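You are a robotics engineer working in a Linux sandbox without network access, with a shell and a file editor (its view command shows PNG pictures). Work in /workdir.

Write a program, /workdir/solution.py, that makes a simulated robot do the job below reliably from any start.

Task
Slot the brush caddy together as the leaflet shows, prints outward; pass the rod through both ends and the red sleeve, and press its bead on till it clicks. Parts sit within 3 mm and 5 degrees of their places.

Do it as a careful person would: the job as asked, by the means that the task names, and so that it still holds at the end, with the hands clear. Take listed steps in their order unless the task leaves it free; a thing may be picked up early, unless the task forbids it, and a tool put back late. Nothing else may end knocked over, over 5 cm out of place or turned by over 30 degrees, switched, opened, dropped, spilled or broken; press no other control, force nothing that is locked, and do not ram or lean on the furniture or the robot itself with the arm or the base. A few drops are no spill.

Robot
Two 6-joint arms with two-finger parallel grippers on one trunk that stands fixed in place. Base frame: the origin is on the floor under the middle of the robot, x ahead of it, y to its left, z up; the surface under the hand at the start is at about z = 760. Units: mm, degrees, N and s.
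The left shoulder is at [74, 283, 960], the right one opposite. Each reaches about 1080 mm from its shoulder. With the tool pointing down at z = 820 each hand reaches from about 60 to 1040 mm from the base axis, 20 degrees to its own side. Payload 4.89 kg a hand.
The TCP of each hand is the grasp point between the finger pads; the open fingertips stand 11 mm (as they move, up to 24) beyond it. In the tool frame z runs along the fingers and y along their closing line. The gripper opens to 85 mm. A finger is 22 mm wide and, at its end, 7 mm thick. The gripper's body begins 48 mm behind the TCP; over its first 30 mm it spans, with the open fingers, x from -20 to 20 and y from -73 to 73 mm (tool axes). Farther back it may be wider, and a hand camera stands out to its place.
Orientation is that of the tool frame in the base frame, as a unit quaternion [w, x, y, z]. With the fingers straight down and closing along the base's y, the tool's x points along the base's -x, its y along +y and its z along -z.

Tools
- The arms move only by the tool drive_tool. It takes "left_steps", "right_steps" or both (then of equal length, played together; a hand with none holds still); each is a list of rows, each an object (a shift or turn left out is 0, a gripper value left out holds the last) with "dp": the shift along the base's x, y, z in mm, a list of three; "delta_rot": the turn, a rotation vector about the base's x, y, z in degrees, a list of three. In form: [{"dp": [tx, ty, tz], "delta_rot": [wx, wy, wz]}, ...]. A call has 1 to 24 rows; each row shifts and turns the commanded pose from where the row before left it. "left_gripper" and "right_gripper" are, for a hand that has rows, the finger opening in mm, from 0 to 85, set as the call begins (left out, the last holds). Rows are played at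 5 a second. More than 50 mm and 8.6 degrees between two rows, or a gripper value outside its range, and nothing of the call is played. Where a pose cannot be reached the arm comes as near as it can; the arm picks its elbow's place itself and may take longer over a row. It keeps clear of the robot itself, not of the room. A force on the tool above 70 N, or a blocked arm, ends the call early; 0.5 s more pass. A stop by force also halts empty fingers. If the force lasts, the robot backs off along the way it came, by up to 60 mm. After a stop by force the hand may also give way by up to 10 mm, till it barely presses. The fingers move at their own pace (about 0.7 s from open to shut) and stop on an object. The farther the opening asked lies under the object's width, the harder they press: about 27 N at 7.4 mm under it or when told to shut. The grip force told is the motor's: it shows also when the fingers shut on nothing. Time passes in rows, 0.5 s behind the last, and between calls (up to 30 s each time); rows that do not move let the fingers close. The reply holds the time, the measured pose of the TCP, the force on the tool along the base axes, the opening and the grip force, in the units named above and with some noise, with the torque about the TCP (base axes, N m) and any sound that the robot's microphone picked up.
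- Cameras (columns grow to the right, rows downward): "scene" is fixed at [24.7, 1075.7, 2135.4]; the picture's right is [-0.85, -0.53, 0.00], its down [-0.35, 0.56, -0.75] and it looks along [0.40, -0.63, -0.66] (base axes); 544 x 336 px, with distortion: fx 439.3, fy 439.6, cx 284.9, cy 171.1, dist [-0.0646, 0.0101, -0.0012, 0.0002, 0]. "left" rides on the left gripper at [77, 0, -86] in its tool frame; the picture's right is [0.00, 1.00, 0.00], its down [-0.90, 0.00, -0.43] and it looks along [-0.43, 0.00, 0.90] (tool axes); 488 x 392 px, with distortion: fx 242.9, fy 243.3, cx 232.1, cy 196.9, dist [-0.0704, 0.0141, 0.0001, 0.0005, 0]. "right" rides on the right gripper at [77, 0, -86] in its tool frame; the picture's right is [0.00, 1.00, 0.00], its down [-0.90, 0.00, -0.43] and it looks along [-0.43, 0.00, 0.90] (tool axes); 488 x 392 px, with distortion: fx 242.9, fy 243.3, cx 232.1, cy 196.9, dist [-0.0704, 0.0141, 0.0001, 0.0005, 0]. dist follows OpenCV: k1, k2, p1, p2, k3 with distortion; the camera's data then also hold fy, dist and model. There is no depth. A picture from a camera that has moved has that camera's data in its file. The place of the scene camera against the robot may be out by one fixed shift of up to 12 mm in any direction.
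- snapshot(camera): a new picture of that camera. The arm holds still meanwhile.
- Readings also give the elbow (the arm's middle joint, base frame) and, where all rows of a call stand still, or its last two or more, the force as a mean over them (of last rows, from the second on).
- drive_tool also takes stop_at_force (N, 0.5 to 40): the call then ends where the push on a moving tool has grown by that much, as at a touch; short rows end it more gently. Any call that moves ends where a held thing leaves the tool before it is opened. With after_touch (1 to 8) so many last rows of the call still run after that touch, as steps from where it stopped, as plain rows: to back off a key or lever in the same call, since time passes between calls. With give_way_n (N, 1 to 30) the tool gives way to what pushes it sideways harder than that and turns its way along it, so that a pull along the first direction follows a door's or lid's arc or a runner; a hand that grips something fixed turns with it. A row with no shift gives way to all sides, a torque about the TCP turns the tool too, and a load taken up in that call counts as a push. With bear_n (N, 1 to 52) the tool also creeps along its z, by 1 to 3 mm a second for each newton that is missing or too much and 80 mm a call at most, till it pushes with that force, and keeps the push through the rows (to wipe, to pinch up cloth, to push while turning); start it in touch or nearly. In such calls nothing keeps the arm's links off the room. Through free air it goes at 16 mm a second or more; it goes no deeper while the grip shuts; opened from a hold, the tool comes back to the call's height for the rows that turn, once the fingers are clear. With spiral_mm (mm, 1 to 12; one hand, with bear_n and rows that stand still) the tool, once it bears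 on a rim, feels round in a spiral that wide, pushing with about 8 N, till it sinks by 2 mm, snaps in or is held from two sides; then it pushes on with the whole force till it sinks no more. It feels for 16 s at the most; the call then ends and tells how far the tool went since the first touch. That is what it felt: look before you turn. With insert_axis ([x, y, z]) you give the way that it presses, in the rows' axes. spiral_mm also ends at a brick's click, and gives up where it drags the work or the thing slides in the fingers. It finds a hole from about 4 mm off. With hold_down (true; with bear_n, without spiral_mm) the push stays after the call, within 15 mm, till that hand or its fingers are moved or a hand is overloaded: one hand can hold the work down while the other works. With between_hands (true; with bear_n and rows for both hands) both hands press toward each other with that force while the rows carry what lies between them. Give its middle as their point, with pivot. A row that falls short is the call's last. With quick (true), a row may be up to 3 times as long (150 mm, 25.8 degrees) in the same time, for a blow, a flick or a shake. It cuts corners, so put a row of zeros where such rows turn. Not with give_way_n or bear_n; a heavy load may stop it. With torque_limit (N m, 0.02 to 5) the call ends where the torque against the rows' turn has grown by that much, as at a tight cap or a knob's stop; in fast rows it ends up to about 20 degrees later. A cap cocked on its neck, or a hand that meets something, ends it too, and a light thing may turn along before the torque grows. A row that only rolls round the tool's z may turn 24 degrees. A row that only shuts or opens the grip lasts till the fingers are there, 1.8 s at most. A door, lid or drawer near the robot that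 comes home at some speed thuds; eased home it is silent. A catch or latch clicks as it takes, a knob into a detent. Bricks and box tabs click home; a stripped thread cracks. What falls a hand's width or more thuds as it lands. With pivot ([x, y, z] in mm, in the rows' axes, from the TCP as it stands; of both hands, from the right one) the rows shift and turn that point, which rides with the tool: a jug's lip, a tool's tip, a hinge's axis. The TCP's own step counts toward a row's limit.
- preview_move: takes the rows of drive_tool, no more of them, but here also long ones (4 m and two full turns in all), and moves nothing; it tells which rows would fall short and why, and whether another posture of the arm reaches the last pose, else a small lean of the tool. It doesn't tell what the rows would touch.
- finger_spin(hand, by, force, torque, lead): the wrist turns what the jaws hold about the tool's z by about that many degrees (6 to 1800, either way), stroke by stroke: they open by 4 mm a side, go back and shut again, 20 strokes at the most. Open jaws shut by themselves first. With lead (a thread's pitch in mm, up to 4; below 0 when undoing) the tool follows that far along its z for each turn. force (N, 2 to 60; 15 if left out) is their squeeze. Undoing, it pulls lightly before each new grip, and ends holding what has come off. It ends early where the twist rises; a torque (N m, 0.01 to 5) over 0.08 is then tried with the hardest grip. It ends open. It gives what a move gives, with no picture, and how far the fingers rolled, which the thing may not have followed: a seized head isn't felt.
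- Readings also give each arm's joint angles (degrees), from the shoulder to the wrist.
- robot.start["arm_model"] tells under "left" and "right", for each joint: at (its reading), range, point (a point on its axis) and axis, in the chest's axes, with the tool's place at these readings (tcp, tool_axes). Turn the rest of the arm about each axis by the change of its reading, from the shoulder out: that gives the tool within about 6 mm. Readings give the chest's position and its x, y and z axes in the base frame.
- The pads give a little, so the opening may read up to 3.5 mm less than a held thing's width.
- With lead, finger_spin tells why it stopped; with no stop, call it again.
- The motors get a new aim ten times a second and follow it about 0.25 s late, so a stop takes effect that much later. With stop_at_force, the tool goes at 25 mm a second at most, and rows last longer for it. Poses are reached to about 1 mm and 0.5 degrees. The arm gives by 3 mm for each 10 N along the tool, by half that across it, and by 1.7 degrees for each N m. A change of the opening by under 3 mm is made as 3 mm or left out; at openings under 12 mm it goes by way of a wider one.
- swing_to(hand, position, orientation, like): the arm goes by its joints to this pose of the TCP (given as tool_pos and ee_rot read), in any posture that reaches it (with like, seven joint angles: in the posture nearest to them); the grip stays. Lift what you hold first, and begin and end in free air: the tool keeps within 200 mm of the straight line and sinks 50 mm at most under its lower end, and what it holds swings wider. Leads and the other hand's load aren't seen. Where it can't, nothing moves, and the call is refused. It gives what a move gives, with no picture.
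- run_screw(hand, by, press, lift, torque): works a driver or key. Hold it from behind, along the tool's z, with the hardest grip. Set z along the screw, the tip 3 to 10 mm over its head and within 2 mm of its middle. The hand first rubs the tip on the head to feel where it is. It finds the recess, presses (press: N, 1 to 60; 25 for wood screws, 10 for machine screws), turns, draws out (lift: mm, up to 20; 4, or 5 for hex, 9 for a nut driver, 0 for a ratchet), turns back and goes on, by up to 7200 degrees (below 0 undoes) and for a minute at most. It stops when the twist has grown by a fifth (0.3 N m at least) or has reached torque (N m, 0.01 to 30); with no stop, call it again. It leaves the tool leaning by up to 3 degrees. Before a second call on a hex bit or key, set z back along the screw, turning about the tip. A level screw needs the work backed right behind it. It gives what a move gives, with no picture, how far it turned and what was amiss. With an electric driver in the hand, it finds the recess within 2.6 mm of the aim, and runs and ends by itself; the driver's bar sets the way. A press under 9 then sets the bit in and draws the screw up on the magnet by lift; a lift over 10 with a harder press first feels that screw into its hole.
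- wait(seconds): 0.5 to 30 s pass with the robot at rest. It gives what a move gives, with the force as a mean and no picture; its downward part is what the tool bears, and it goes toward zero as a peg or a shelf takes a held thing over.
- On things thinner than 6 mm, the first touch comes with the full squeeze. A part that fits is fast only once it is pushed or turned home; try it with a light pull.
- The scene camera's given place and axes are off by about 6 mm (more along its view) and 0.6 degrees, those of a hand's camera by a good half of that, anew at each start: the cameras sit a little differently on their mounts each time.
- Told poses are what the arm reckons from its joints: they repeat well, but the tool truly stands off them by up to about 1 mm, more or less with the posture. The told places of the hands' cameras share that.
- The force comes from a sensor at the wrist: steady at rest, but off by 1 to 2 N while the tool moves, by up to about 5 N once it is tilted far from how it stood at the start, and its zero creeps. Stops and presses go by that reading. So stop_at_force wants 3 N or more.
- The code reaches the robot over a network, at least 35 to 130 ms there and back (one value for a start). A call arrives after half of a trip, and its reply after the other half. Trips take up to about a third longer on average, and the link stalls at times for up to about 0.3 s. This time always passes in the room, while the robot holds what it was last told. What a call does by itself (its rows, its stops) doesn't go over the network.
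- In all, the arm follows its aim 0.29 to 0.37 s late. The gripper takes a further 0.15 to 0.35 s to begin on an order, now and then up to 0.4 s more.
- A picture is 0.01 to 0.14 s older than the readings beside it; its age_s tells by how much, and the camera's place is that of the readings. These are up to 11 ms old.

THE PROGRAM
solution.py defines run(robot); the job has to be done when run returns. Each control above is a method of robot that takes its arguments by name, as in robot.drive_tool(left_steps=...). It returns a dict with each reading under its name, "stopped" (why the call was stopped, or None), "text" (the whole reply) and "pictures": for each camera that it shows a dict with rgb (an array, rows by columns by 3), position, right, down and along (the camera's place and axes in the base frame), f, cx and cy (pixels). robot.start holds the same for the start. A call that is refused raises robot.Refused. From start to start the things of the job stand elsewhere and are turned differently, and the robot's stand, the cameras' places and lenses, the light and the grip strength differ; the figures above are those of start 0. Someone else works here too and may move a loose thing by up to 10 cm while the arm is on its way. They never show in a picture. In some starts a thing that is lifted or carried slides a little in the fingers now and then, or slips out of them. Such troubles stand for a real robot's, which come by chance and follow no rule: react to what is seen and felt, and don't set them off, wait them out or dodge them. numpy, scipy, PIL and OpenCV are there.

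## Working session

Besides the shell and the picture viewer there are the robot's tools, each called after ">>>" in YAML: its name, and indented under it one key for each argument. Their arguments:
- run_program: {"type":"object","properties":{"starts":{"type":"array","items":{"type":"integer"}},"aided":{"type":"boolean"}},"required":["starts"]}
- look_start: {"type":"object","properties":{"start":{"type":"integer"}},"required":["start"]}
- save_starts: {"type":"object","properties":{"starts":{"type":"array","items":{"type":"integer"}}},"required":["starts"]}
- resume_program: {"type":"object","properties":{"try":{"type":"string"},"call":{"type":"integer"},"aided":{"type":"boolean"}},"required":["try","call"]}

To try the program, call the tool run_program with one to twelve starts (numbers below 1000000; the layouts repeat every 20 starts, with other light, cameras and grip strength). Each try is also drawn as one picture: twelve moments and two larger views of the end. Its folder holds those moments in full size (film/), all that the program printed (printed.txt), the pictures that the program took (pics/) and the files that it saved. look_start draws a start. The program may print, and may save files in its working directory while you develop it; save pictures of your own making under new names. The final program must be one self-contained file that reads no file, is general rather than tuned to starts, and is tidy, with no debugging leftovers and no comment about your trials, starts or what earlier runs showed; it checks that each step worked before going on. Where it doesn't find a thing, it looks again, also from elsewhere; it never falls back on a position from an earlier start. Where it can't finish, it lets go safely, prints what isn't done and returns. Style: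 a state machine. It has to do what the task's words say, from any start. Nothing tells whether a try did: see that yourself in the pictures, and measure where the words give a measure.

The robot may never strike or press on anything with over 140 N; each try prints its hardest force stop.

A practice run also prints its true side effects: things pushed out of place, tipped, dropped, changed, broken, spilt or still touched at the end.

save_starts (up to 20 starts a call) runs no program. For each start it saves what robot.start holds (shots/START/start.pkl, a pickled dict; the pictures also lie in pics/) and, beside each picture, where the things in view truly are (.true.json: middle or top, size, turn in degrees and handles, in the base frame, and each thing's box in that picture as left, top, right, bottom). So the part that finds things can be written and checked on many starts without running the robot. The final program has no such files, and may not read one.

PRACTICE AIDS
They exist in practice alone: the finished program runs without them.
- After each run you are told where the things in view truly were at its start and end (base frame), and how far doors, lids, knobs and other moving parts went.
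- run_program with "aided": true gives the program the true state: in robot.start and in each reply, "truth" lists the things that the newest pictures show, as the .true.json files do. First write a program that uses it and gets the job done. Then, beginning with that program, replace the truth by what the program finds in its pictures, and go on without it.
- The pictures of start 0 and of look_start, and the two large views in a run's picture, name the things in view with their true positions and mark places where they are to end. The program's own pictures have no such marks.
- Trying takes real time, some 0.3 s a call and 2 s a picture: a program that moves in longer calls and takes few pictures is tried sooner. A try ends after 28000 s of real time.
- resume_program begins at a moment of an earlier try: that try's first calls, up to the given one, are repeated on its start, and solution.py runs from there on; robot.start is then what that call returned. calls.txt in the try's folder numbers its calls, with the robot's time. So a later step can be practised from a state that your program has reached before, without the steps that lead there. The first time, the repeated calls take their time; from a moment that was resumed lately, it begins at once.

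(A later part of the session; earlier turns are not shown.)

```bash
cd /workdir && sed -n 260,600p src/f_job.py
```

```text
    # Fetching a part

    def candidates(self):
        """The parts that would do for the step: first one that is under way, then those that are off their racks."""
        free = [part for part in self.parts if part.kind == self.step.kind and part not in self.done.values()]
        return sorted(free, key=lambda part: (part.parent is None, len(part.racks(self.board_top)), part.middle[0]))

    def choose(self):
        for hand in self.hands:
            if hand.load and hand.load not in self.parts:
                self.hand = hand
                return State.PUT_BACK
        if self.missing:
            return State.SEARCH
        self.step = step = next((step for step in STEPS if step not in self.done), None) or BEAD
        if step in self.done:
            return State.INSPECT
        self.part = self.candidates()[0]
        if self.part.parent is None:
            return State.FIND_HOLE if step is BEAD and not self.part.racks(self.board_top) else State.PICK
        if self.part.parent is self.caddy:
            return step.when_in
        self.hand = self.left if self.left.load is self.part else self.right
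        if min(max(difference(inverse(self.part.relative), grasp)) for grasp in step.grasps(self.hand)) < 14:
            return step.when_held
        if self.part.is_plate:
            return State.HAND_OVER
        raise Lost(self.part, "has slid too far in the fingers")

    def holds(self, hand, part):
        """The ways in which the hand may hold the part for its step."""
        return [Way(symmetry, grasp, self.step.width, 100 * rank)
                for rank, grasp in enumerate(self.step.grasps(hand)) for symmetry in part.symmetries()]

    def ways_to_take(self, part):
        """Hands, each with a way to take the part, the best first; each setback stirs the order a little.
        A plate that cannot be taken as it is to be held is taken in any other way."""
        pose, own = part.pose, self.left if self.step.side == LEFT else self.right
        groups = [(own, self.holds(own, part))]
        if part.is_plate:
            near = self.left if (part.middle - self.at())[1] > 0 else self.right
            groups += [(own.partner, self.holds(own.partner, part)), (near, None), (near.partner, None)]
        for hand, ways in groups:
            tools = ((way, pose @ way.symmetry @ way.grasp) for way in ways or loose_ways(part.kind))
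            rated = [(round(awkwardness(hand, tool) + way.flaw + self.setbacks[self.step] * RNG.uniform(0, 6)), way)
                     for way, tool in tools if within_range(tool)]
            yield from ((hand, way) for _, way in sorted(rated, key=itemgetter(0)))

    def pick(self):
        for part in self.candidates():
            pose = part.pose
            for hand, way in self.ways_to_take(part):
                part.put(pose @ way.symmetry)
                self.make_room(hand, part.middle)
                if self.try_grip(hand, part, way.grasp, way.width):
                    hand.move_by((RACK_HEIGHT + MARGIN + 1) * Z, stride=12.0)
                    self.passes = 0
                    return State.CHOOSE
        raise Lost(self.part, "lies where the fingers cannot get at it")

    def ways_to_pass(self, giver, plate):
        """Swings of the meeting, each with a way for the other hand to take the plate: as it is to be held, or else
        so that it can be passed back like that."""
        held, wanted = Way(np.eye(4), inverse(plate.relative), giver.gap, 0), self.holds(giver, plate)
        yield from product(SWINGS, (way for way in self.holds(giver.partner, plate) if can_pass(held, way)))
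        between = (way for way in loose_ways(plate.kind)
                   if can_pass(held, way) and any(can_pass(way, back) for back in wanted)
                   and plate.shape.distance(apply(way.grasp, open_hand(way.width))).min() > 3)
        yield from product(SWINGS, islice(between, 16))

    def hand_over(self):
        """Pass a plate to the other hand. Both hands lean inward, well above the work."""
        giver, taker, plate = self.hand, self.hand.partner, self.part
        self.passes += 1
        if self.passes > 4:
            raise Lost(plate, "does not come into the right hold")
        self.park(taker)
        held = plate.relative
        for swing, (symmetry, grasp, width, _) in self.ways_to_pass(giver, plate):
            taking = held @ symmetry @ grasp
            both = frame(unit(taking[:3, 2] - Z), unit(taking[:3, 2] + Z), taking[:3, 3])
            meeting = shift(*self.at(-40, 0, 300)) @ turn(z=swing) @ frame(giver.side * Y, -Z) @ inverse(both)
            plate.put(giver.tool.pose @ held @ symmetry, giver.tool)
            if (within_range(meeting, 65) and within_range(meeting @ taking, 65)
                    and taker.reaches(meeting @ taking, after=[meeting]) and self.try_travel(giver, meeting)
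                    and self.try_grip(taker, plate, grasp, width)):
                giver.loosen()
                giver.move_by(-60 * giver.aim[:3, 2])
                self.park(giver)
                return State.CHOOSE
        raise Lost(plate, "cannot be passed on")

    def put_back(self):
        self.set_down(self.hand)
        return State.CHOOSE

    # Plates

    def watch_plate(self):
        target = self.placed(self.step, z=self.step.hover + 15)[:3, 3]
        return self.look_at(self.hand.partner, target, self.step.stations)

    def line_up_plate(self):
        step, plate, hand = self.step, self.part, self.hand
        if plate.distance_from(self.placed(step, z=step.hover)) > 10:
            self.make_room(hand, self.at())
            self.travel(hand, self.placed(step, z=step.hover + 8) @ turn(y=step.skew) @ inverse(plate.relative))
        watch = self.watch_plate()
        if match(self.measure([watch], {}), self.floor) < 0.4:
            raise FloorLost("the floor is no longer where it was")
        self.settle(hand, watch, PLATE_IN_HAND, shift(*self.dither, step.hover) @ step.place)
        return State.INSERT_PLATE

    def insert_plate(self):
        step, hand = self.step, self.hand
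        with hand.venture():
            if hand.feel(-(step.hover - step.let_go + 1) * Z, 7) > 3.5:
                raise Setback("it does not go in")
        hand.unload(self.caddy).put(self.placed(step), self.caddy)
        hand.set_gap(15)
        hand.move_by(60 * Z)
        self.pressed = False
        return State.CHECK_PLATE

    def check_plate(self):
        step, plate = self.step, self.part
        views = [self.hand.look(), self.watch_plate()]
        if step.kind == "short":
            views += filter(None, [self.try_look(self.hand, plate.middle, *FROM_ABOVE)])
        self.locate(views, plate, play(plate, 3))
        offset = plate.middle - apply(self.placed(step), plate.shape.middle)
        if offset[2] < 2.2 and np.linalg.norm(offset) < 3.5 and difference(plate.pose, self.placed(step))[1] < 4:
            plate.put(self.placed(step), self.caddy)
            self.done[step] = plate
            return State.CHOOSE
        if not self.pressed and np.linalg.norm(offset[:2]) < 5:
            return State.PRESS_PLATE
        plate.put(plate.pose)
        raise Setback("it does not sit right")

    def press_plate(self):
        """Press a plate that stands proud home with the shut fingers."""
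        step, plate, hand = self.step, self.part, self.hand
        self.pressed = True
        top = apply(plate.pose, plate.points)[:, 2].max()
        holding = self.placed(step) @ step.grasps(hand)[0]
        rise = top + 15 - apply(holding, fingertip(0) * Z)[2]
        self.travel(hand, shift(z=rise) @ holding, gap=0)
        start = hand.aim
        hand.feel(-(rise - step.let_go) * Z, 10)
        hand.move(shift(z=30) @ start)
        plate.put(self.placed(step), self.caddy)
        return State.CHECK_PLATE

    # The handle

    def hold_sleeve(self):
        """Hold the sleeve between the ends, in line with their holes."""
        sleeve, hand = self.part, self.left
        self.make_room(hand, self.at())
        self.travel(hand, self.placed(SLEEVE, z=36) @ inverse(sleeve.relative))
        watch = self.look_at(self.right, self.at(0, -20, HANDLE_Z), [(25, 35, 230)])
        self.settle(hand, watch, ROUND_IN_HAND, shift(y=self.dither[0], z=36) @ SLEEVE.place)
        with hand.venture():
            if hand.feel(-36 * Z, 4) > 2:
                raise Setback("it does not go between the ends")
        self.settle(hand, self.right.look(), SLEEVE_BETWEEN_ENDS, SLEEVE.place)
        self.done[SLEEVE] = sleeve
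        return State.CHOOSE

    def align_sleeve(self, views):
        sleeve = self.done[SLEEVE]
        self.locate(views, sleeve, SLEEVE_BETWEEN_ENDS)
        if sleeve.distance_from(self.placed(SLEEVE)) > 1.5:
            self.left.nudge(self.placed(SLEEVE))

    def thread_rod(self):
        """Pass the rod through the right end and into the sleeve, as far as the fingers on it allow."""
        rod, hand = self.part, self.right
        outside = KNOB_HALF - ROD_TIP - 6
        if rod.distance_from(self.placed(ROD, y=outside)) > 10:
            self.travel(hand, self.placed(ROD, y=outside - 25) @ inverse(rod.relative))
        self.align_sleeve([hand.look(), self.left.look()])
        self.settle(hand, self.left.look(), ROUND_IN_HAND, shift(self.dither[0], outside, self.dither[1]) @ ROD.place)
        with hand.venture():
            if hand.feel(30 * self.along, 4, stride=1.5) > 2 or hand.feel(70 * self.along, 6, stride=4.0) > 2:
                raise Setback("it does not go in")
        hand.unload(self.caddy)
        hand.loosen()
        hand.move_by(50 * Z)
        return State.PUSH_ROD

    def push_head(self, rod):
        """Push the rod's head to its place with the side of the right hand's shut fingers, and leave them there."""
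        hand, behind = self.right, (0, 0, -KNOB_HALF - PAD_HALF_WIDTH)
        pushing = self.caddy.pose @ attitude(90) @ shift(z=-8)
        self.travel(hand, shift(*apply(rod.pose, behind) - 6 * self.along - self.at()) @ pushing, gap=0)
        way = self.along @ (apply(self.placed(ROD), behind) - hand.position)
        if hand.feel(way * self.along, 4, 5, 6, stride=2.5) > 1.8:
            hand.move_by(-15 * self.along)
            raise Setback("the rod does not go home")
        rod.put(self.placed(ROD), self.caddy)

    def push_rod(self):
        rod, hand = self.part, self.right
        views = [self.left.look(), self.look_at(hand, self.at(0, -130, HANDLE_Z), [(20, 20, 230)])]
        self.locate(views, rod, ROD_IN_ONE_END)
        if difference(rod.pose, self.placed(ROD))[1] > 5:
            raise Setback("it hangs askew")
        if self.left.load:
            self.align_sleeve(views)
        self.push_head(rod)
        hand.move_by(-15 * self.along)
        if self.left.load:
            self.left.unload().put(self.placed(SLEEVE), self.caddy)
            self.left.loosen()
            self.left.move_by(50 * Z)
        return State.CHECK_ROD

    def check_rod(self):
        rod, sleeve = self.part, self.done[SLEEVE]
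        views = [self.look_at(hand, self.at(0, 90 * hand.side, HANDLE_Z), [(20, 35, 220)]) for hand in self.hands]
        for step, part, deviations in ((ROD, rod, ROD_IN_BOTH_ENDS), (SLEEVE, sleeve, play(sleeve, 1))):
            self.locate(views, part, deviations)
            if difference(part.pose, self.placed(step))[0] > 5:
                raise Setback(f"the {part.kind} is not in its place")
        self.done[ROD] = rod
        return State.CHOOSE

    def offer_bead(self):
        """Line the bead up with the rod's tip, and back the rod's head."""
        bead, rod, hand = self.part, self.done[ROD], self.left
        self.travel(hand, self.placed(BEAD, y=26) @ inverse(bead.relative))
        watch = self.look_at(self.right, self.at(0, 90, HANDLE_Z), [(10, 45, 200), (20, 35, 220)])
        self.measure([hand.look(), watch], {rod: ROD_IN_BOTH_ENDS})
        x, _, z = apply(rod.relative, ROD_TIP * Z) - BEAD.place[:3, 3]
        self.settle(hand, watch, ROUND_IN_HAND, shift(x + self.dither[0], 14, z + self.dither[1]) @ BEAD.place)
        self.push_head(rod)
        return State.PRESS_BEAD

    def press_bead(self):
        """Slide the bead onto the tip and press till it clicks, while the right hand stands its ground."""
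        hand, backing, along = self.left, self.right, self.along
        stand, idle = backing.position, hand.force
        with hand.venture():
            if hand.feel(-12 * along, 3, 4, stride=1.0) > 4:
                raise Setback("it does not go onto the tip")
        for _ in range(40):
            force = hand.force - idle
            if force @ along > 32:
                break
            give = 0.1 * (force - along * (force @ along))
            regain = 0.7 * along * (along @ (stand - backing.position))
            if "snap" in hand.drive_with_partner(shift(*give - 0.7 * along) @ hand.aim, shift(*regain) @ backing.aim):
                self.done[BEAD] = self.part
                break
        hand.drive_with_partner(hand.tool.local, shift(*-0.5 * along) @ backing.tool.local)
        backing.move_by(-15 * along)
        return State.CENTRE_HANDLE

    def centre_handle(self):
        """Bring the bead, and the rod with it, to its place, so that neither end is left leaning. Then let go."""
        hand = self.left
        hand.feel(self.along * (self.along @ (self.placed(BEAD)[:3, 3] - self.part.middle)), 4, stride=0.7)
        hand.unload(self.caddy)
        hand.loosen()
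        hand.move_by(15 * self.along)
        if BEAD not in self.done:
            print("The bead did not click.")
            return State.LEAVE
        return State.INSPECT

    # The end

    def inspect(self):
        views = [self.look_at(hand, self.at(0, 50 * hand.side, 90), [station])
                 for station in ((10, 40, 250), (70, 25, 270)) for hand in self.hands]
        freedom = {part: ROD_IN_BOTH_ENDS if part.kind == "rod" else play(part, 2) for part in self.parts}
        found = self.measure(views, freedom, (5, 3, 2))
        for step, part in list(self.done.items()):
            away = np.linalg.norm(part.middle - apply(self.placed(step), part.shape.middle))
            if away > 3 or difference(part.pose, self.placed(step))[1] > 5 or match(found, part) < 0.35:
                print(f"The {step.name} seems to be out of its place ({away:.1f} mm).")
                del self.done[step]
        return State.LEAVE

    def set_down(self, hand):
        """Take the load back to where it came from if it can be, lower it till it touches, and let go."""
        on_rod = hand.load.kind == "sleeve" and any(p.kind == "rod" and p.parent is self.caddy for p in self.parts)
        if not on_rod:
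            with suppress(Setback):
                self.make_room(hand, hand.taken_at[:3, 3])
                self.try_travel(hand, shift(z=APPROACH) @ hand.taken_at)
                hand.feel((self.at(z=TABLE_LEVEL)[2] - hand.position[2]) * Z, 4, stride=4.0)
        if hand.load:
            hand.unload()
            hand.loosen()
            hand.move_by(APPROACH * way_out(hand.aim))

    def leave(self):
        for hand in (self.right, self.left):
            if hand.load:
                self.set_down(hand)
        if self.parts:
            for hand in self.hands:
                self.park(hand)
        return State.END


def run(robot):
    Job(robot).work()
```

```bash
cd /workdir && cat src/b_vision.py src/c_find.py
```

```text
# ---------------------------------------------------------------------------------------------------------------------
# Fitting the shapes' edges to pictures

class Camera(Node):
    """A hand camera's pose on its tool, and the tint in which it renders the caddy's floor."""

    floor_tint = None


class View:
    """A picture, freed of its distortion, with the camera's pose and the hands that may block it."""

    MARGIN = 16

    def __init__(self, picture, tool, camera, blockers):
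        self.tool, self.camera, self.blockers = tool, camera, blockers
        height, width = picture["rgb"].shape[:2]
        self.focal = float(picture["f"])
        self.middle = np.array([picture["cx"], picture["cy"]]) + self.MARGIN
        given = np.array([[self.focal, 0, picture["cx"]], [0, picture.get("fy", self.focal), picture["cy"]], [0, 0, 1]])
        ideal = np.array([[self.focal, 0, self.middle[0]], [0, self.focal, self.middle[1]], [0, 0, 1]])
        columns, rows = cv2.initUndistortRectifyMap(
            given, np.array(picture.get("dist", np.zeros(5)), float), None, ideal,
            (width + 2 * self.MARGIN, height + 2 * self.MARGIN), cv2.CV_32FC1)
        self.rgb = cv2.remap(picture["rgb"].astype(np.float32), columns, rows, cv2.INTER_CUBIC,
                             borderMode=cv2.BORDER_REPLICATE).clip(1, 255)
        self.valid = (columns > 4) & (columns < width - 5) & (rows > 4) & (rows < height - 5)

    @property
    def pose(self):
        return self.tool.pose @ self.camera.pose

    def chain(self):
        return [(self.camera, self.pose)] + self.tool.chain()

    def project(self, points):
        seen = apply(inverse(self.pose), points)
        depth = np.maximum(seen[..., 2], 1.0)
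        return self.focal * seen[..., :2] / depth[..., None] + self.middle, depth

    def rays(self, pixels):
        return unit(np.column_stack([(pixels - self.middle) / self.focal, np.ones(len(pixels))])) @ self.pose[:3, :3].T

    def shows(self, pixels):
        columns = np.clip(np.rint(pixels[..., 0]), 0, self.valid.shape[1] - 1).astype(int)
        rows = np.clip(np.rint(pixels[..., 1]), 0, self.valid.shape[0] - 1).astype(int)
        return self.valid[rows, columns]

    def sample(self, pixels, image=None, interpolation=cv2.INTER_LINEAR):
        return cv2.remap(self.rgb if image is None else image, pixels.astype(np.float32), None, interpolation,
                         borderMode=cv2.BORDER_REPLICATE)

    def colours(self, points, image=None):
        return self.sample(self.project(points)[0][None], image)[0]

    def unblocked(self, points, others=()):
        """Whether each point is in the picture and not behind a hand or one of the other bodies."""
        eye = self.pose[:3, 3]
        pixels, depth = self.project(points)
        clear = self.shows(pixels) & (depth > 30)
        for bodies, margin in ((self.blockers, 2.0), (others, 0.7)):
            for body in bodies:
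                back = inverse(body.pose)
                clear[clear] = ~body.shape.hides(apply(back, points[clear]), apply(back, eye), margin, 2.5)
        return clear


class Contour:
    """The edges of one body that a view should show, and the picture's edges found next to them."""

    STEP = 0.5

    def __init__(self, view, body, others):
        self.view, self.body = view, body
        pose = body.pose
        eye = apply(inverse(pose), view.pose[:3, 3])
        points, directions, outward = body.shape.edges(eye)
        keep = view.unblocked(apply(pose, points), [other for other in others if other is not body])
        keep[keep] = ~body.shape.hides((points + 0.3 * outward)[keep], eye, -0.05, 0.5)
        points, directions = points[keep], directions[keep]
        pixels = view.project(apply(pose, points))[0]
        tangents = view.project(apply(pose, points + directions))[0] - pixels
        length = np.linalg.norm(tangents, axis=1)
        tangents = unit(tangents)
        normals = tangents[:, ::-1] * [1, -1]
        weights = np.minimum(length, 2.0) * np.where(self.crowded(pixels, tangents, normals), 0.12, 1.0)
        self.points, self.tangents, self.normals, self.weights = (a[::2] for a in (points, tangents, normals, weights))
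        self.origins = pixels[::2]
        self.offsets = self.strengths = None

    @staticmethod
    def crowded(pixels, tangents, normals):
        """Edges that run so close beside another that the picture blurs them together."""
        crowded = np.zeros(len(pixels), bool)
        a, b = cKDTree(pixels).query_pairs(3.2, output_type="ndarray").T
        apart = np.abs(np.sum((pixels[b] - pixels[a]) * normals[a], 1))
        beside = (apart > 0.6) & (apart < 2.8) & (np.abs(np.sum(tangents[a] * tangents[b], 1)) > 0.95)
        crowded[a[beside]] = crowded[b[beside]] = True
        return crowded

    def search(self, reach):
        """Find the strongest changes of colour across each edge point, within reach pixels."""
        across = np.arange(-reach - 1.5, reach + 1.6, self.STEP)
        line = self.origins[:, None] + across[:, None] * self.normals[:, None]
        colours = sum(self.view.sample(line + along * self.tangents[:, None], interpolation=cv2.INTER_CUBIC)
                      for along in (-1.2, 0, 1.2)) / 3
        change = np.linalg.norm(colours[:, 3:] + colours[:, 2:-1] - colours[:, 1:-2] - colours[:, :-3], axis=2) / 2
        places = (across[1:-2] + across[2:-1]) / 2
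        before, here, after = change[:, :-2], change[:, 1:-1], change[:, 2:]
        peaks = np.where((here >= before) & (here > after), here, 0)
        exact = places[1:-1] + self.STEP * (after - before) / np.maximum(4 * here - 2 * before - 2 * after, 1e-6)
        best = np.argsort(-peaks, axis=1)[:, :3 + int(reach) // 5]
        self.offsets = np.take_along_axis(exact, best, 1)
        self.strengths = np.clip((np.take_along_axis(peaks, best, 1) - 4) / 12, 0, 1)

    def residuals(self, tolerance):
        """For each point the way to the likeliest found edge, the trust in it, and its rate for a move of the point."""
        world = apply(self.body.pose, self.points)
        pixels, depth = self.view.project(world)
        misses = self.offsets - np.sum((pixels - self.origins) * self.normals, 1)[:, None]
        trust = self.strengths / (1 + (misses / tolerance) ** 2) ** 2
        best = trust.argmax(1)[:, None]
        inward = -np.sum(self.normals * (pixels - self.view.middle), 1)
        rates = np.column_stack([self.view.focal * self.normals, inward]) @ self.view.pose[:3, :3].T / depth[:, None]
        return np.take_along_axis(misses, best, 1)[:, 0], np.take_along_axis(trust, best, 1)[:, 0], rates, world


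def contours(views, bodies, others, reach):
    found = [Contour(view, body, list(bodies) + list(others)) for view in views for body in bodies]
    found = [contour for contour in found if len(contour.points) > 2]
    for contour in found:
        contour.search(reach)
    return found


def leverage(rates, points, pose):
    """The rates for moves of points, turned into rates for the shifts and turns of a pose that carries them."""
    return np.hstack([rates @ pose[:3, :3], np.radians(np.cross(points - pose[:3, 3], rates)) @ pose[:3, :3]])


def random_steps(*count):
    """Random shifts and turns, each of which leaves some of its six ways alone."""
    return RNG.normal(size=(*count, 6)) * (RNG.random((*count, 6)) < 0.6)


def hunt(views, body, deviations, others=()):
    """Bring a body near to where its edges match best, by random trials that reach farther than a fit does."""
    found = contours(views, [body], others, 12)
    if not found:
        return
    pivot = shift(*body.shape.middle)
    levers = np.vstack([leverage(*contour.residuals(1)[2:], body.pose @ pivot) for contour in found])
    offsets = np.vstack([contour.offsets for contour in found])
    worth = np.vstack([contour.strengths * contour.weights[:, None] for contour in found])
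    places = np.linspace(-15, 15, 61)
    steps = np.zeros((1, 6))
    for spread in np.geomspace(1, 0.08, 12):
        table = (worth[:, None] * np.exp(-((offsets[:, None] - places[:, None]) / (1 + spread)) ** 2)).max(2)
        trials = np.vstack([steps, RNG.choice(steps, 500) + spread * random_steps(500)])
        columns = np.clip(np.rint(2 * (trials * deviations) @ levers.T + 30), 0, 60).astype(int)
        scores = table[np.arange(len(table)), columns].sum(1) * (1 - 0.002 * np.sum(trials ** 2, 1))
        steps = trials[np.argsort(-scores)[:25]]
    step = steps[0] * deviations
    body.put(body.pose @ pivot @ shift(*step[:3]) @ turn(*step[3:]) @ inverse(pivot), body.parent)


def fit(views, bodies, freedom, others=(), reaches=(6, 3, 2)):
    """Adjust the nodes in freedom, each within its six deviations, till the bodies' edges match the views."""
    columns = {node: slice(6 * i, 6 * i + 6) for i, node in enumerate(freedom)}
    stiffness = 1 / np.maximum(np.concatenate(list(freedom.values())), 1e-4) ** 2
    found = []
    for reach in reaches:
        found = contours(views, bodies, others, reach)
        for tolerance in np.geomspace(0.7 * reach, max(0.8, 0.25 * reach), 5):
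            normal = np.diag(stiffness)
            pull = -stiffness * np.concatenate([node.correction for node in freedom])
            for contour in found:
                misses, trust, rates, world = contour.residuals(tolerance)
                jacobian = np.zeros((len(misses), len(stiffness)))
                for links, sign in ((contour.body.chain(), 1), (contour.view.chain(), -1)):
                    for node, pose in (link for link in links if link[0] in columns):
                        jacobian[:, columns[node]] += sign * leverage(rates, world, pose)
                weighted = jacobian.T * (trust * contour.weights / tolerance ** 2)
                normal += weighted @ jacobian
                pull += weighted @ misses
            step = np.linalg.solve(normal, pull)
            for node, part in columns.items():
                node.correction = node.correction + step[part]
    return found


def support(found, body, view=None):
    """The share of a body's visible edges that the pictures bear out, and their length in pixels."""
    mine = [c for c in found if c.body is body and view in (None, c.view)]
    length = sum(c.weights.sum() for c in mine)
    return sum(c.residuals(1.5)[1] @ c.weights for c in mine) / max(length, 1e-9), 2 * length


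def match(found, body):
    """The share of a body's edges that are borne out, drawn toward a half where little of it is in sight."""
    share, length = support(found, body)
    return (share * length + 5) / (length + 10)


# ---------------------------------------------------------------------------------------------------------------------
# Finding things

LEVELS = FLOOR_LEVEL, BOARD_LEVEL, TABLE_LEVEL = np.array([0, -FLOOR_THICKNESS, -FLOOR_THICKNESS - BOARD_THICKNESS])
WORKTOP = 760.0

# Samples of each paint from the shade to full light, as tints less the tint of the floor's top
PAINTS = {
    "cream": [(-0.05, 0.12, -1.0), (-0.07, 0.14, -0.5), (-0.11, 0.21, -0.1), (-0.14, 0.28, 0.25)],
    "sky": [(-0.26, 0.38, -1.15), (-0.24, 0.35, -0.8), (-0.31, 0.44, -0.4), (-0.33, 0.45, 0.1)],
    "wood": [(0.17, -0.2, -1.4), (0.13, -0.16, -0.9), (0.03, -0.05, -0.45), (0.05, -0.09, -0.2), (0, 0, 0)],
    "yellow": [(0.08, -0.72, -1.1), (0.08, -0.62, -0.6), (0.02, -0.55, -0.2), (0.0, -0.42, 0.1)],
    "red": [(1.0, 0.29, -2.0), (0.95, 0.29, -1.4), (0.8, 0.29, -0.9)],
    "blue": [(-0.4, 0.82, -2.0), (-0.42, 0.82, -1.3), (-0.38, 0.75, -0.6)],
    "board": [(0.15, -0.05, -1.2), (0.12, -0.06, -0.65), (0.08, 0.02, -0.55), (0.03, 0.11, -0.4)],
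    "table": [(-0.24, 0.22, -0.35), (-0.25, 0.23, 0.1)],
    "black": [(-0.3, 0.5, -2.4), (-0.15, 0.19, -2.4), (-0.25, 0.36, -1.8), (-0.15, 0.19, -1.6), (-0.16, 0.22, -1.1)],
}
PAINT_NAMES = ["none", *PAINTS]
PAINT_OF = {"floor": "wood", "end": "cream", "side": "sky", "long": "wood", "short": "yellow", "sleeve": "red",
            "rod": "wood", "bead": "blue"}


class Part(Body):
    """A part of the kit. Its parent is the caddy once it is in there, a tool while it is held, and else nothing."""

    def __init__(self, kind, local, parent=None):
        super().__init__(SHAPES[kind], local, parent)
        self.kind, self.points = kind, surface_of(kind)
        self.is_plate = isinstance(self.shape, Slab)

    @property
    def middle(self):
        return apply(self.pose, self.shape.middle)

    def distance_from(self, pose):
        """The farthest that any point of the part would have to go to get to that pose."""
        return np.linalg.norm(apply(pose, self.points) - apply(self.pose, self.points), axis=1).max()

    def racks(self, board):
        """The rack that would hold this part, if it stands on the board's level as a racked one does."""
        pose, foot = self.pose, apply(self.pose, self.points)[:, 2].min() - board
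        if abs(pose[2, 2]) > (0.4 if self.kind == "bead" else 0.15) or abs(foot - (0 if self.is_plate else 14)) > 6:
            return []
        along = unit(np.cross(pose[:3, 2], Z) if self.is_plate else pose[:3, 2] * [1, 1, 0])
        return [Body(RACKS[self.kind], frame(along, Z, (*self.middle[:2], board)))]

    def symmetries(self):
        """The turns that leave the part as it is. For round parts the first points their y downward."""
        if self.is_plate:
            return [np.eye(4)] + [turn(y=180)] * (self.kind not in PRINTED)
        level = turn(z=np.degrees(np.arctan2(self.pose[2, 0], -self.pose[2, 1])))
        return [level @ turn(z=spin) @ flip for spin in range(0, 360, 15)
                for flip in [np.eye(4)] + [turn(y=180)] * (self.kind == "sleeve")]


@lru_cache(maxsize=None)
def surface_of(kind):
    return SHAPES[kind].surface(4.0)


def dark_spots(channel, size):
    """How much darker than its surroundings each pixel is, for spots up to that size."""
    return cv2.morphologyEx(np.log(cv2.GaussianBlur(channel, (0, 0), 0.8)), cv2.MORPH_BLACKHAT, np.ones((size, size)))


def floor_pose(view):
    """The pose of the floor's top face, known by its three dark mortises in a row, or None."""
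    spots = view.valid & (dark_spots(view.rgb.mean(2), 13) > 0.45)
    _, _, stats, centres = cv2.connectedComponentsWithStats(spots.astype(np.uint8))
    rays = view.rays(centres[(stats[:, cv2.CC_STAT_AREA] > 20) & (stats[:, cv2.CC_STAT_AREA] < 1200)])
    rays = rays[rays[:, 2] < -0.4]
    rays = rays / -rays[:, 2:]
    candidates = []
    for a, b in combinations(rays, 2):
        drop = 2 * END_Y / np.linalg.norm(a - b)
        if 0 < view.pose[2, 3] - drop - WORKTOP < 150 and np.linalg.norm(rays - (a + b) / 2, axis=1).min() * drop < 5:
            along = unit(a - b) * np.sign((a - b)[1])
            pose = frame(np.cross(along, Z), along, view.pose[:3, 3] + drop * (a + b) / 2)
            floor = Body(SHAPES["floor"], pose @ shift(z=-FLOOR_THICKNESS / 2))
            bright, dark = (np.log(view.colours(apply(pose, points)).mean(1)) for points in (
                [(x, y, 0) for x in (-50, -30, 30, 50) for y in (-95, -60, 0, 60, 95)],
                [(x, y, 0) for x in (-14, 0, 14) for y in (-END_Y, END_Y)] + [(0, y, 0) for y in (-22, 0, 22)]))
            candidates.append((np.percentile(bright, 20) - np.percentile(dark, 80), floor))
    for _, floor in sorted(candidates, key=itemgetter(0), reverse=True)[:4]:
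        share, length = support(fit([view], [floor], {floor: [4, 4, 15, 0.3, 0.3, 3]}), floor)
        if share > 0.5 and length > 250:
            return floor.pose @ shift(z=FLOOR_THICKNESS / 2)
    return None


def tints(rgb):
    """Colours as the logarithms of red against green, of blue against green, and of green."""
    red, green, blue = np.moveaxis(np.log(rgb), -1, 0)
    return np.stack([red - green, blue - green, green], -1)


def floor_tint(views, floor):
    """How the camera of these views renders the floor's top."""
    points = apply(floor.pose, list(product(range(-56, 57, 16), range(-72, 73, 16), [FLOOR_THICKNESS / 2])))
    return np.median(np.vstack([tints(view.colours(points))[view.unblocked(points)] for view in views]), 0)


def paint_map(view):
    """For each pixel the number of the nearest paint, or that of none where all are far off."""
    scale = np.array([1, 1, 0.2])
    samples = np.vstack(list(PAINTS.values())) * scale
    numbers = np.uint8([PAINT_NAMES.index(name) for name, tones in PAINTS.items() for _ in tones])
    seen = tints(cv2.GaussianBlur(view.rgb, (0, 0), 0.8) + 1) - view.camera.floor_tint
    gap, nearest = cKDTree(samples).query(seen * scale)
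    return numbers[nearest] * (gap < 0.1 + 0.2 * np.linalg.norm(samples[nearest, :2], axis=-1))


def painted(paints, *names):
    return np.isin(paints, [PAINT_NAMES.index(name) for name in names])


def edge_map(view):
    change = np.linalg.norm(np.gradient(cv2.GaussianBlur(view.rgb, (0, 0), 0.8), axis=(0, 1)), axis=(0, 3))
    return cv2.GaussianBlur(np.clip(change / 14 - 0.4, 0, 1), (0, 0), 1.0)


def random_turns(shape, count, resting):
    """Random orientations: any at all, or those in which the shape would stand or lie on a level top."""
    if not resting:
        return Rotation.from_quat(RNG.normal(size=(count, 4))).as_matrix()
    rests = [turn(x=90), turn(x=90), turn(x=-90), turn()] if isinstance(shape, Slab) else [turn(x=90)]
    spins = Rotation.from_rotvec(np.outer(RNG.uniform(-np.pi, np.pi, count), Z)).as_matrix()
    return spins @ RNG.choice(rests, count)[:, :3, :3]


def climb(score, turns, places, freedom):
    """Improve many poses at once by ever smaller random steps. Returns them with their scores."""
    for spread in np.geomspace(12, 1, 24):
        steps = spread * np.multiply(freedom, random_steps(len(turns), 12))
        steps[:, 0] = 0
        twists = Rotation.from_rotvec(steps[..., 3:].reshape(-1, 3), degrees=True).as_matrix()
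        turns, places = twists.reshape(-1, 12, 3, 3) @ turns[:, None], places[:, None] + steps[..., :3]
        scores = score(turns, places)
        best = np.arange(len(turns)), scores.argmax(1)
        turns, places, scores = turns[best], places[best], scores[best]
    return turns, places, scores


def shows_print(views, plate, others):
    """Whether the plate's print is on its +z face: the face that the views show with more of other colours."""
    grid = plate.points[(plate.points[:, 2] > 0) & (plate.shape.flat_distance(*plate.points[:, :2].T) < -7)]
    verdict = 0.0
    for view in views:
        eye = apply(inverse(plate.pose), view.pose[:3, 3])
        points = apply(plate.pose, grid * [1, 1, np.sign(eye[2])])
        points = points[view.unblocked(points, others)]
        if abs(unit(eye)[2]) > 0.3 and len(points) > 40:
            hues = tints(view.colours(points))[:, :2]
            mottled = np.mean(np.linalg.norm(hues - np.median(hues, 0), axis=1) > 0.09)
            verdict += len(points) * unit(eye)[2] * np.clip(mottled - 0.1, -0.1, 0.1)
    return verdict > 0


def toward_hole(views, bead, others):
    """The turn that points a bead's z at the dark spot of its hole."""
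    ways = unit(RNG.normal(size=(1500, 3)))
    mouths, darkness, weight = apply(bead.pose, 10 * ways), 0, 0.5
    for view in views:
        eye = apply(inverse(bead.pose), view.pose[:3, 3])
        size = 2 * round(6 * view.focal / np.linalg.norm(eye)) + 1
        facing = np.maximum(ways @ unit(eye) - 0.45, 0) * view.unblocked(mouths, others) * (size / 9) ** 2
        darkness = darkness + facing * view.colours(mouths, dark_spots(view.rgb[..., 2], size))
        weight = weight + facing
    way = ways[np.argmax(darkness / weight)]
    across = unit(np.cross(way, ways.mean(0)))
    return frame(across, np.cross(way, across))


def fit_loose(views, part, others, board):
    """Fit a part from a rough pose on, behind the rack that it may stand in. Returns the share of edges borne out."""
    hunt(views, part, [4, 4, 4, 3, 3, 3], others + part.racks(board))
    share, length = support(fit(views, [part], {part: [3] * 6}, others + part.racks(board), (3, 2)), part)
    part.commit()
    return share * length / (length + 20)


class Finder:
    """Finds loose parts in any pose. The views vote for the cells that bear a paint or an edge, a part's shape is
    laid through the cells with most votes, and the likeliest poses are put to the test of its edges."""

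    CELL = 4.0
    LOW, HIGH = np.array([-244, -500, TABLE_LEVEL - CELL]), np.array([248, 500, 164])

    def __init__(self, views, caddy, parts, racks):
        self.views, self.caddy, self.known = views, caddy, list(racks)
        self.size = ((self.HIGH - self.LOW) / self.CELL).astype(int)
        x, _, z = np.ix_(*(low + self.CELL * np.arange(count) for low, count in zip(self.LOW, self.size)))
        self.possible = (np.pad(np.ones(self.size - 2, bool), 1) & ((np.abs(x) < 160) | (z < 10))).ravel()
        batches = [apply(caddy, self.places(cells)) for cells in np.array_split(np.flatnonzero(self.possible), 20)]
        self.pixels = [np.concatenate([self.pixel_numbers(view, points) for points in batches]) for view in views]
        self.paints = [paint_map(view) for view in views]
        self.voters = [view.valid & ~painted(paints, "black") for view, paints in zip(views, self.paints)]
        self.edge_votes = (self.tally(edge_map(view) * voters for view, voters in zip(views, self.voters))
                           / (self.tally(self.voters) + 2))
        for part in parts:
            self.explain(part)

    def places(self, cells):
        return self.LOW + self.CELL * np.column_stack(np.unravel_index(cells, self.size))

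    @staticmethod
    def pixel_numbers(view, points):
        """The pixel that shows each point; for points out of sight it is one that is never valid."""
        pixels, depth = view.project(points)
        pixels = np.clip(np.rint(pixels), 0, np.array(view.valid.shape[::-1]) - 1).astype(np.int32)
        return (pixels[:, 1] * view.valid.shape[1] + pixels[:, 0]) * (depth > 60) * (depth < 600)

    def explain(self, part):
        """Take the pixels that show a known part out of the vote."""
        self.known.append(part)
        own = [PAINT_OF[part.kind], "none"] + ["blue"] * (part.kind == "rod")
        for view, paints, voters in zip(self.views, self.paints, self.voters):
            pixels, depth = view.project(apply(part.pose, part.points))
            shown, covered = view.shows(pixels) & (depth > 30), np.zeros(paints.shape, np.uint8)
            for pixel, distance in zip(pixels[shown], depth[shown]):
                cv2.circle(covered, np.rint(pixel).astype(int).tolist(), round(4 * view.focal / distance), 1, -1)
            voters &= ~((covered > 0) & painted(paints, *own))

    def tally(self, images):
        """For each cell the sum of what the views' images hold where they show it."""
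        total = np.zeros(len(self.possible), np.float32)
        total[self.possible] = sum(np.float32(image).ravel()[pixels] for image, pixels in zip(images, self.pixels))
        return total

    def paint_votes(self, paint):
        """For each cell how well the views agree that it bears the paint. Bare ground behind it counts against it."""
        ground, ayes, noes = ["board", "table"] + ["wood"] * (paint != "wood"), [], []
        for view, paints, voters in zip(self.views, self.paints, self.voters):
            ayes.append((cv2.GaussianBlur(np.float32(painted(paints, paint)), (0, 0), 1.0) > 0.45) & voters)
            bare = cv2.erode(np.uint8(painted(paints, *ground)), np.ones((3, 3))) * view.valid
            noes.append(3 * bare + 0.5 * (voters & ~ayes[-1]))
        ayes, noes = self.tally(ayes), self.tally(noes)
        return (ayes + 0.3) / (ayes + noes + 2.5)

    def evidence(self, kind):
        """What speaks for a part of this kind: weights, each for some votes at some points of the part."""
        inner, rim, outer = SHAPES[kind].landmarks()
        paint = self.paint_votes(PAINT_OF[kind])
        if kind == "rod":
            head, blue = rim[:, 2] < KNOB_HALF, self.paint_votes("blue")
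            terms = [(0.5, blue, inner[head]), (0.5, paint, inner[~head]), (-0.4, paint, outer[~head])]
        else:
            terms = [(1, paint, inner), (-0.6, paint, outer)]
        return terms + [(0.5 if PAINT_OF[kind] == "wood" else 0.25, self.edge_votes, rim)]

    def score(self, evidence, turns, places):
        """The weight of the evidence for poses in the caddy's frame."""
        total = 0
        for weight, votes, points in evidence:
            points = points[::1 + len(points) // 64] @ turns.swapaxes(-1, -2) + places[..., None, :]
            cells = np.moveaxis(np.rint((points - self.LOW) / self.CELL).astype(int), -1, 0)
            total += weight * votes[np.ravel_multi_index(cells, self.size, "clip")].mean(-1)
        return total

    def guesses(self, kind, evidence, resting):
        """Distinct poses for a part of this kind, the likeliest first."""
        shape, rim = SHAPES[kind], evidence[-1][2]
        _, seed_votes, seed_points = evidence[0]
        middle = seed_points.mean(0)
        score = partial(self.score, [(weight, votes, points - middle) for weight, votes, points in evidence])
        odds = np.maximum(seed_votes - 0.5 * seed_votes.max(), 0).astype(float) ** 3
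        seeds = self.places(RNG.choice(len(odds), 20000, p=odds / odds.sum()))
        turns = random_turns(shape, len(seeds), resting)
        places = seeds - np.einsum("nij,nj->ni", turns, RNG.choice(seed_points, len(seeds)) - middle)
        freedom = [1, 1, 1, not resting, not resting, 1]
        if resting and isinstance(shape, Slab):
            foot = np.minimum(turns[:, 2] * (shape.low - middle), turns[:, 2] * (shape.high - middle)).sum(1)
            places[:, 2], freedom[2] = LEVELS[np.abs(places[:, 2] + foot - LEVELS[:, None]).argmin(0)] - foot, 0
        best = np.argsort(-np.concatenate(list(map(score, np.split(turns, 10), np.split(places, 10)))))[:200]
        turns, places, scores = climb(score, turns[best], places[best], freedom)
        tried = []
        for index in np.argsort(-scores):
            pose = self.caddy @ frame(*turns[index].T[:2], places[index]) @ shift(*-middle)
            if all(np.percentile(earlier.query(apply(pose, rim))[0], 90) > 14 for earlier in tried):
                tried.append(cKDTree(apply(pose, rim)))
                yield pose

    def test(self, kind, pose):
        """The share of its edges that a part has in the views when it is fitted from this pose on, and that part."""
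        part = Part(kind, pose)
        near = [view for view in self.views if self.pixel_numbers(view, part.middle[None])[0]]
        share = fit_loose(near, part, self.known, self.caddy[2, 3] + BOARD_LEVEL)
        middle = apply(inverse(self.caddy), part.middle)
        return share * np.all((self.LOW < middle) & (middle < self.HIGH)), part

    def find(self, kind, least_share):
        """One more part of this kind, or None."""
        evidence, tests = self.evidence(kind), []

        def merit(test):
            pose = inverse(self.caddy) @ test[1].pose
            return test[0] + self.score(evidence, pose[:3, :3], pose[:3, 3])

        for pose in islice(chain(*zip(self.guesses(kind, evidence, True), self.guesses(kind, evidence, False))), 8):
            if kind == "bead":
                pose = pose @ toward_hole(self.views, Part(kind, pose), self.known)
            tests.append(self.test(kind, pose))
            if tests[-1][0] > 0.7:
                break
        if kind in ("side", "short", "long"):
            upended = shift(*SHAPES[kind].middle) @ turn(x=180) @ shift(*-SHAPES[kind].middle)
            tests.append(self.test(kind, max(tests, key=merit)[1].pose @ upended))
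        share, part = max(tests, key=merit)
        if share < least_share:
            return None
        if kind in PRINTED and not shows_print(self.views, part, self.known):
            part.put(part.pose @ turn(y=180))
        self.explain(part)
        return part
```

```bash
cd /workdir && ls runs | tail -20; ls runs/035* | head -30; cat dev/x_drop.py; cat dev/hook.py; cat dev/replay.py; cat dev/calls.py; cat dev/pics.py
```

```text
027_start43
028_start43
029_start44
029_start45
029_start47
029_start48
029_start50
029_start51
030_start47
030_start50
031_start47
032_start50
033_start47
034_start50
035_start1
035_start10
035_start2
035_start3
035_start5
035_start8
runs/035_start1:
calls.txt
film
film.png
log.txt
pics
printed.txt
rec.pkl
solution.py

runs/035_start10:
calls.txt
film
film.png
log.txt
pics
printed.txt
rec.pkl
solution.py

runs/035_start2:
calls.txt
film
film.png
log.txt
pics
printed.txt
rec.pkl
solution.py


# ---- forced drops
_drive0=Hand.drive; _take0=Hand.take; _D=dict(rng=None,seen=set())
def _take(self,part):
    handed=self.partner.load is part
    _take0(self,part); self.drop=None
    if _D['rng'] is None: _D['rng']=np.random.default_rng(int(abs(self.position).sum()*1000)+self.robot.n)
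    rng=_D['rng']; key=_D['job'].step.name
    if not handed and key not in _D['seen']:
        _D['seen'].add(key)
        if rng.random()<DROP.get(part.kind,0) and key not in SKIP: self.drop=[1,rng.uniform(0.15,1.0)]
def _drive(self,*goals,stride=30.0,**options):
    if self.load and getattr(self,'drop',None) and not options and difference(self.aim,goals[-1])[0]>30:
        if self.drop[0]==0:
            poses=self.through(goals,stride); k=max(1,int(len(poses)*self.drop[1])); self.drop=None
            _drive0(self,*poses[:k],stride=50)
            print('DROP',self.load.kind,apply(inverse(_D['job'].caddy.pose),self.load.middle).round(0),'#%d'%self.robot.n)
            rows,end=self.rows((poses[k:]+poses[-1:]*3)[:3])
            r=self.robot.drive_tool(**{self.name+'_steps':rows,self.name+'_gripper':min(85,self.gap+10)}); self.take_in(r,end)
            _drive0(self,shift(z=20)@self.aim)
            _drive0(self,self.aim,**{self.name+'_gripper':0}); _drive0(self,self.aim); _drive0(self,self.aim)
            return _drive0(self,*goals,stride=stride)
        self.drop[0]-=1
    return _drive0(self,*goals,stride=stride,**options)
Hand.take=_take; Hand.drive=_drive
_work0=Job.work
def _work(self,*a):
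    _D['job']=self
    _D['seen']|={s.name for s in self.done}|({self.step.name} if DEV_STATE else set())
    return _work0(self,*a)
Job.work=_work
_ch=Job.choose
def _c(self):
    if self.step in self.done and self.step.name==UNTIL: return State.LEAVE
    return _ch(self)
Job.choose=_c
_as=Job.after_setback
def _a(self,state,setback):
    s=_as(self,state,setback)
    return State.LEAVE if self.setbacks[self.step]>=MAXS and s is not State.END else s
Job.after_setback=_a
_tg=Bench.try_grip
def _t2(self,hand,part,grasp,width):
    t=_tm.process_time(); r=_tg(self,hand,part,grasp,width)
    if r: say('   GRIP',hand.name,width,'tips',apply(grasp,fingertip(width)*Z).round(),'dir',grasp[:3,2],'lean',lean_and_yaw(hand.aim).round(),'gap',hand.gap)
    return r
Bench.try_grip=_t2

# ---- development hook
import pickle as _pk, time as _tm, io as _io, sys as _sys, base64 as _b64, traceback as _tb, zlib as _zl
np.set_printoptions(precision=2,suppress=True,linewidth=200)
_logf=[]
def say(*a): print(*a,file=_sys.stdout if 'DEV_SHOW' in globals() else (_logf or _logf.append(open('log.txt','w',buffering=1)) or _logf)[0])
_print=print
def print(*a,**k):
    _print(*a,**k)
    if not k and 'DEV_SHOW' not in globals(): say('!!',*a)
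class _Rec:
    def __init__(s,robot):
        s._r=robot; s.start=robot.start; s.Refused=robot.Refused; s.log=[('start',{},robot.start)]; s.n=0; s.t=0
    def __getattr__(s,name):
        def call(**kw):
            s.n+=1
            try: r=getattr(s._r,name)(**kw)
            except s.Refused as e:
                s.log.append((name,kw,str(e))); raise
            s.log.append((name,kw,r)); s.t=r.get('time',s.t)
            if r.get('stopped') and 'as much as was asked' not in r['stopped']: say('   #%d stopped: %s'%(s.n,r['stopped']))
            if 'out of reach' in r['text']: say('   #%d OUT OF REACH'%s.n)
            if 'fall short' in r['text']: say('   #%d %s'%(s.n,r['text'][:150]))
            for k in r:
                if 'sound' in k or 'heard' in k: say('   #%d %s: %s'%(s.n,k,r[k]))
            return r
        return call
class _P(_pk.Pickler):
    def persistent_id(s,o):
        if isinstance(o,_Rec): return 'robot'
        if isinstance(o,type) and globals().get(o.__name__) is o and o.__module__==__name__: return 'g:'+o.__name__
        if isinstance(o,Shape):
            for k,v in SHAPES.items():
                if v is o: return 's:'+k
            for k,v in RACKS.items():
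                if v is o: return 'r:'+k
            if o is BOARD: return 'g:BOARD'
        if isinstance(o,Step): return 'p:'+o.name
class _U(_pk.Unpickler):
    def persistent_load(s,p):
        if p=='robot': return s.robot
        if p[0]=='g': return globals()[p[2:]]
        if p[0]=='s': return SHAPES[p[2:]]
        if p[0]=='r': return RACKS[p[2:]]
        if p[0]=='p': return [x for x in STEPS if x.name==p[2:]][0]
def _delta(a,b,n):
    m=shift(*n.shape.middle) if isinstance(n,Part) else np.eye(4)
    d=inverse(a@m)@b@m
    return 'd%s r%s'%(d[:3,3].round(1),Rotation.from_matrix(d[:3,:3]).as_rotvec(degrees=True).round(1))
_measure=Bench.measure
def _m(self,views,subjects,*a,**k):
    before={n:n.relative for n in subjects}
    f=_measure(self,views,subjects,*a,**k)
    out=['%s %s %s'%(getattr(n,'kind','node'),_delta(before[n],n.relative,n),' '.join('%.2f/%d'%support(f,n,v) for v in views[:4]) if isinstance(n,Part) else '') for n in subjects]
    _m.k=getattr(_m,'k',0)+1
    if not getattr(_m,'quiet',0): say('   M%d #%d'%(_m.k,self.robot.n),'\n      '.join(out),'| floor %.2f/%d'%support(f,self.floor))
    else: sh,ln=support(f,list(subjects)[0]); _m.best.append((sh*ln+5)/(ln+10)); _m.trail.append('M%d %s'%(_m.k,' '.join('%.2f/%d'%support(f,n,v) for n in subjects for v in views[:3])))
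    if 'DEV_SHOW' in globals(): DEV_SHOW(_m.k,views,f,self)
    return f
Bench.measure=_m
_locate=Bench.locate
def _l(self,views,part,*a,**k):
    b=part.relative; _m.quiet=1; _m.trail=[]; _m.best=[0]
    try: _locate(self,views,part,*a,**k)
    finally:
        _m.quiet=0; t=_m.trail
        say('   L #%d %s %s %.2f  (%s)'%(self.robot.n,part.kind,_delta(b,part.relative,part),max(_m.best),' | '.join(t if len(t)<5 else t[:2]+['..%d..'%len(t)]+t[-1:])))
Bench.locate=_l
_find=Finder.find;_test=Finder.test
def _t(self,*a):
    r=_test(self,*a); _t.log.append(r[0]); return r
def _f(self,kind,*a):
    _t.log=[]; p=_find(self,kind,*a)
    say('   F',kind,' '.join('%.2f'%x for x in _t.log),*((apply(inverse(self.caddy),p.middle).round(1),'y',p.pose[:3,1],'z',p.pose[:3,2]) if p else ('NONE',)))
    if 'DEV_FOUND' in globals(): DEV_FOUND(self,kind,p)
    return p
Finder.find=_f;Finder.test=_t
_feel=Hand.feel
def _fe(self,way,force,*a,**k):
    r=_feel(self,way,force,*a,**k); say('   feel #%d %s %s %gN left %.1f F%s'%(self.robot.n,self.name,np.round(way,1),force,r,self.force)); return r
Hand.feel=_fe
def _wrap(name):
    f=getattr(Job,name)
    def g(self):
        r=self.robot
        if name!='choose': say('[%s] %s #%d t=%.0f cpu=%.0f'%(name,self.step.name,r.n,r.t,_tm.process_time()))
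        try:
            b=_io.BytesIO();_P(b).dump((name,dict(self.__dict__),RNG.bit_generator.state));r.states[r.n]=r.states.get(r.n) or b.getvalue()
        except Exception as e: print('nopickle',e)
        return f(self)
    setattr(Job,name,g)
for _s in State:
    if _s is not State.END: _wrap(_s.name.lower())
def run(robot):
    r=_Rec(robot); r.states=globals()['_states']={}
    try:
        job,state=Job.__new__(Job) if DEV_STATE else Job(r),State.FIND_FLOOR
        if DEV_STATE:
            u=_U(_io.BytesIO(_zl.decompress(_b64.b64decode(DEV_STATE))));u.robot=r;name,d,RNG.bit_generator.state=u.load();r.n=DEV_CALL
            job.__dict__.update(d); state=State[(DEV_ENTRY or name).upper()]
        job.work(state)
    except Exception: print(_tb.format_exc())
    finally:
        print('END #%d t=%.0f cpu=%.0f'%(r.n,r.t,_tm.process_time()))
        if 'DEV_SHOW' not in globals(): _pk.dump(dict(log=r.log,states=r.states,state=DEV_STATE,call=DEV_CALL,entry=DEV_ENTRY,extra=DEV_EXTRA),open('rec.pkl','wb'))
import sys,glob,pickle,numpy as np,base64,zlib
sys.path.insert(0,'/workdir/dev'); import build,vis
# replay.py RUN [from=CALL] [show=k,k] [stop=k] [crop=..] [sc=..]
o=dict(a.split('=') for a in sys.argv[2:]); run=glob.glob('/workdir/runs/%s*'%sys.argv[1])[0]
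R=pickle.load(open(run+'/rec.pkl','rb')); log=R['log']; state,call,entry=R['state'],R['call'],R['entry']
if 'from' in o:
    n=int(o['from']); log=[log[0]]+log[1+n-call:]; call=n; entry=''; state=base64.b64encode(zlib.compress(R['states'][n])).decode()
class Done(BaseException): pass
class Robot:
    class Refused(Exception): pass
    start=log[0][2]; i=0
    def __getattr__(s,name):
        def f(**kw):
            s.i+=1
            if s.i>=len(log) or log[s.i][0]!=name: print('replay diverges at',s.i+call,name); raise Done
            if isinstance(log[s.i][2],str): raise s.Refused(log[s.i][2])
            return log[s.i][2]
        return f
G=vis.G; G['__name__']='sol'; ims=[]; show=[int(k) for k in o.get('show','').split(',') if k]
def DEV_SHOW(k,views,found,job):
    if k in show:
        for v in views: ims.append(vis.overlay(v,found,sc=float(o.get('sc',2)),crop=int(o.get('crop',0)),gain=float(o.get('gain',1.2))))
    G['last']=(views,found,job)
    if k>=int(o.get('stop',max(show) if show else 1e9)): raise Done
G['DEV_SHOW']=DEV_SHOW
open('/tmp/sol_replay.py','w').write(build.dev(state,call,entry,R.get('extra','')))
exec(compile(build.dev(state,call,entry,R.get('extra','')),'/tmp/sol_replay.py','exec'),G)
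if 'pre' in o: exec(open(o['pre']).read(),G)
try: G['run'](Robot())
except Done: pass
if ims: vis.sheet(ims,int(o.get('cols',2)))
if 'post' in o: exec(open(o['post']).read(),G)
if 'save' in o: pickle.dump(G['_states'],open(run+'/states.pkl','wb'))
import sys,glob,pickle,numpy as np
np.set_printoptions(precision=1,suppress=True,linewidth=200)
R=pickle.load(open(glob.glob('/workdir/runs/%s*'%sys.argv[1])[0]+'/rec.pkl','rb'));a,b=int(sys.argv[2]),int(sys.argv[3])
for i,(n,kw,r) in enumerate(R['log']):
    i+=R['call']
    if not a<=i<=b or n=='start': continue
    if isinstance(r,str): print(i,n,'REFUSED',r);continue
    if n in('snapshot','preview_move'):
        if len(sys.argv)>4: print(i,n,kw.get('camera',''),r['text'][:300] if n!='snapshot' else '')
        continue
    for h in('left','right'):
        if h+'_steps' in kw or n=='wait':
            st=kw.get(h+'_steps',[])
            print(i,h[0],len(st),np.sum([s['dp'] for s in st],0),{k:v for k,v in kw.items() if 'steps' not in k},'t',r['time'],r[h+'_tool_pos'],'F',r[h+'_wrist_force'],'gap',r[h+'_finger_gap'],r[h+'_finger_force'],(r['stopped'] or '')[:60])
    if len(sys.argv)>4 and sys.argv[4]=='t': print(r['text'])
import sys,glob,pickle,numpy as np,cv2
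sys.path.insert(0,'/workdir/dev'); from vis import sheet
# pics.py RUN first last [scale cols]
R=pickle.load(open(glob.glob('/workdir/runs/%s*'%sys.argv[1])[0]+'/rec.pkl','rb'));a,b=int(sys.argv[2]),int(sys.argv[3]);sc=float(sys.argv[4]) if len(sys.argv)>4 else 1;ims=[]
for i,(n,kw,r) in enumerate(R['log']):
    if n=='snapshot' and a<=i+R['call']<=b:
        im=cv2.resize(np.ascontiguousarray(r['pictures'][kw['camera']]['rgb'][::-1,::-1]),None,fx=sc,fy=sc,interpolation=cv2.INTER_CUBIC);cv2.putText(im,'%d %s'%(i+R['call'],kw['camera']),(4,14),0,.5,(255,255,0));ims.append(im)
sheet(ims,int(sys.argv[5]) if len(sys.argv)>5 else 4)
```

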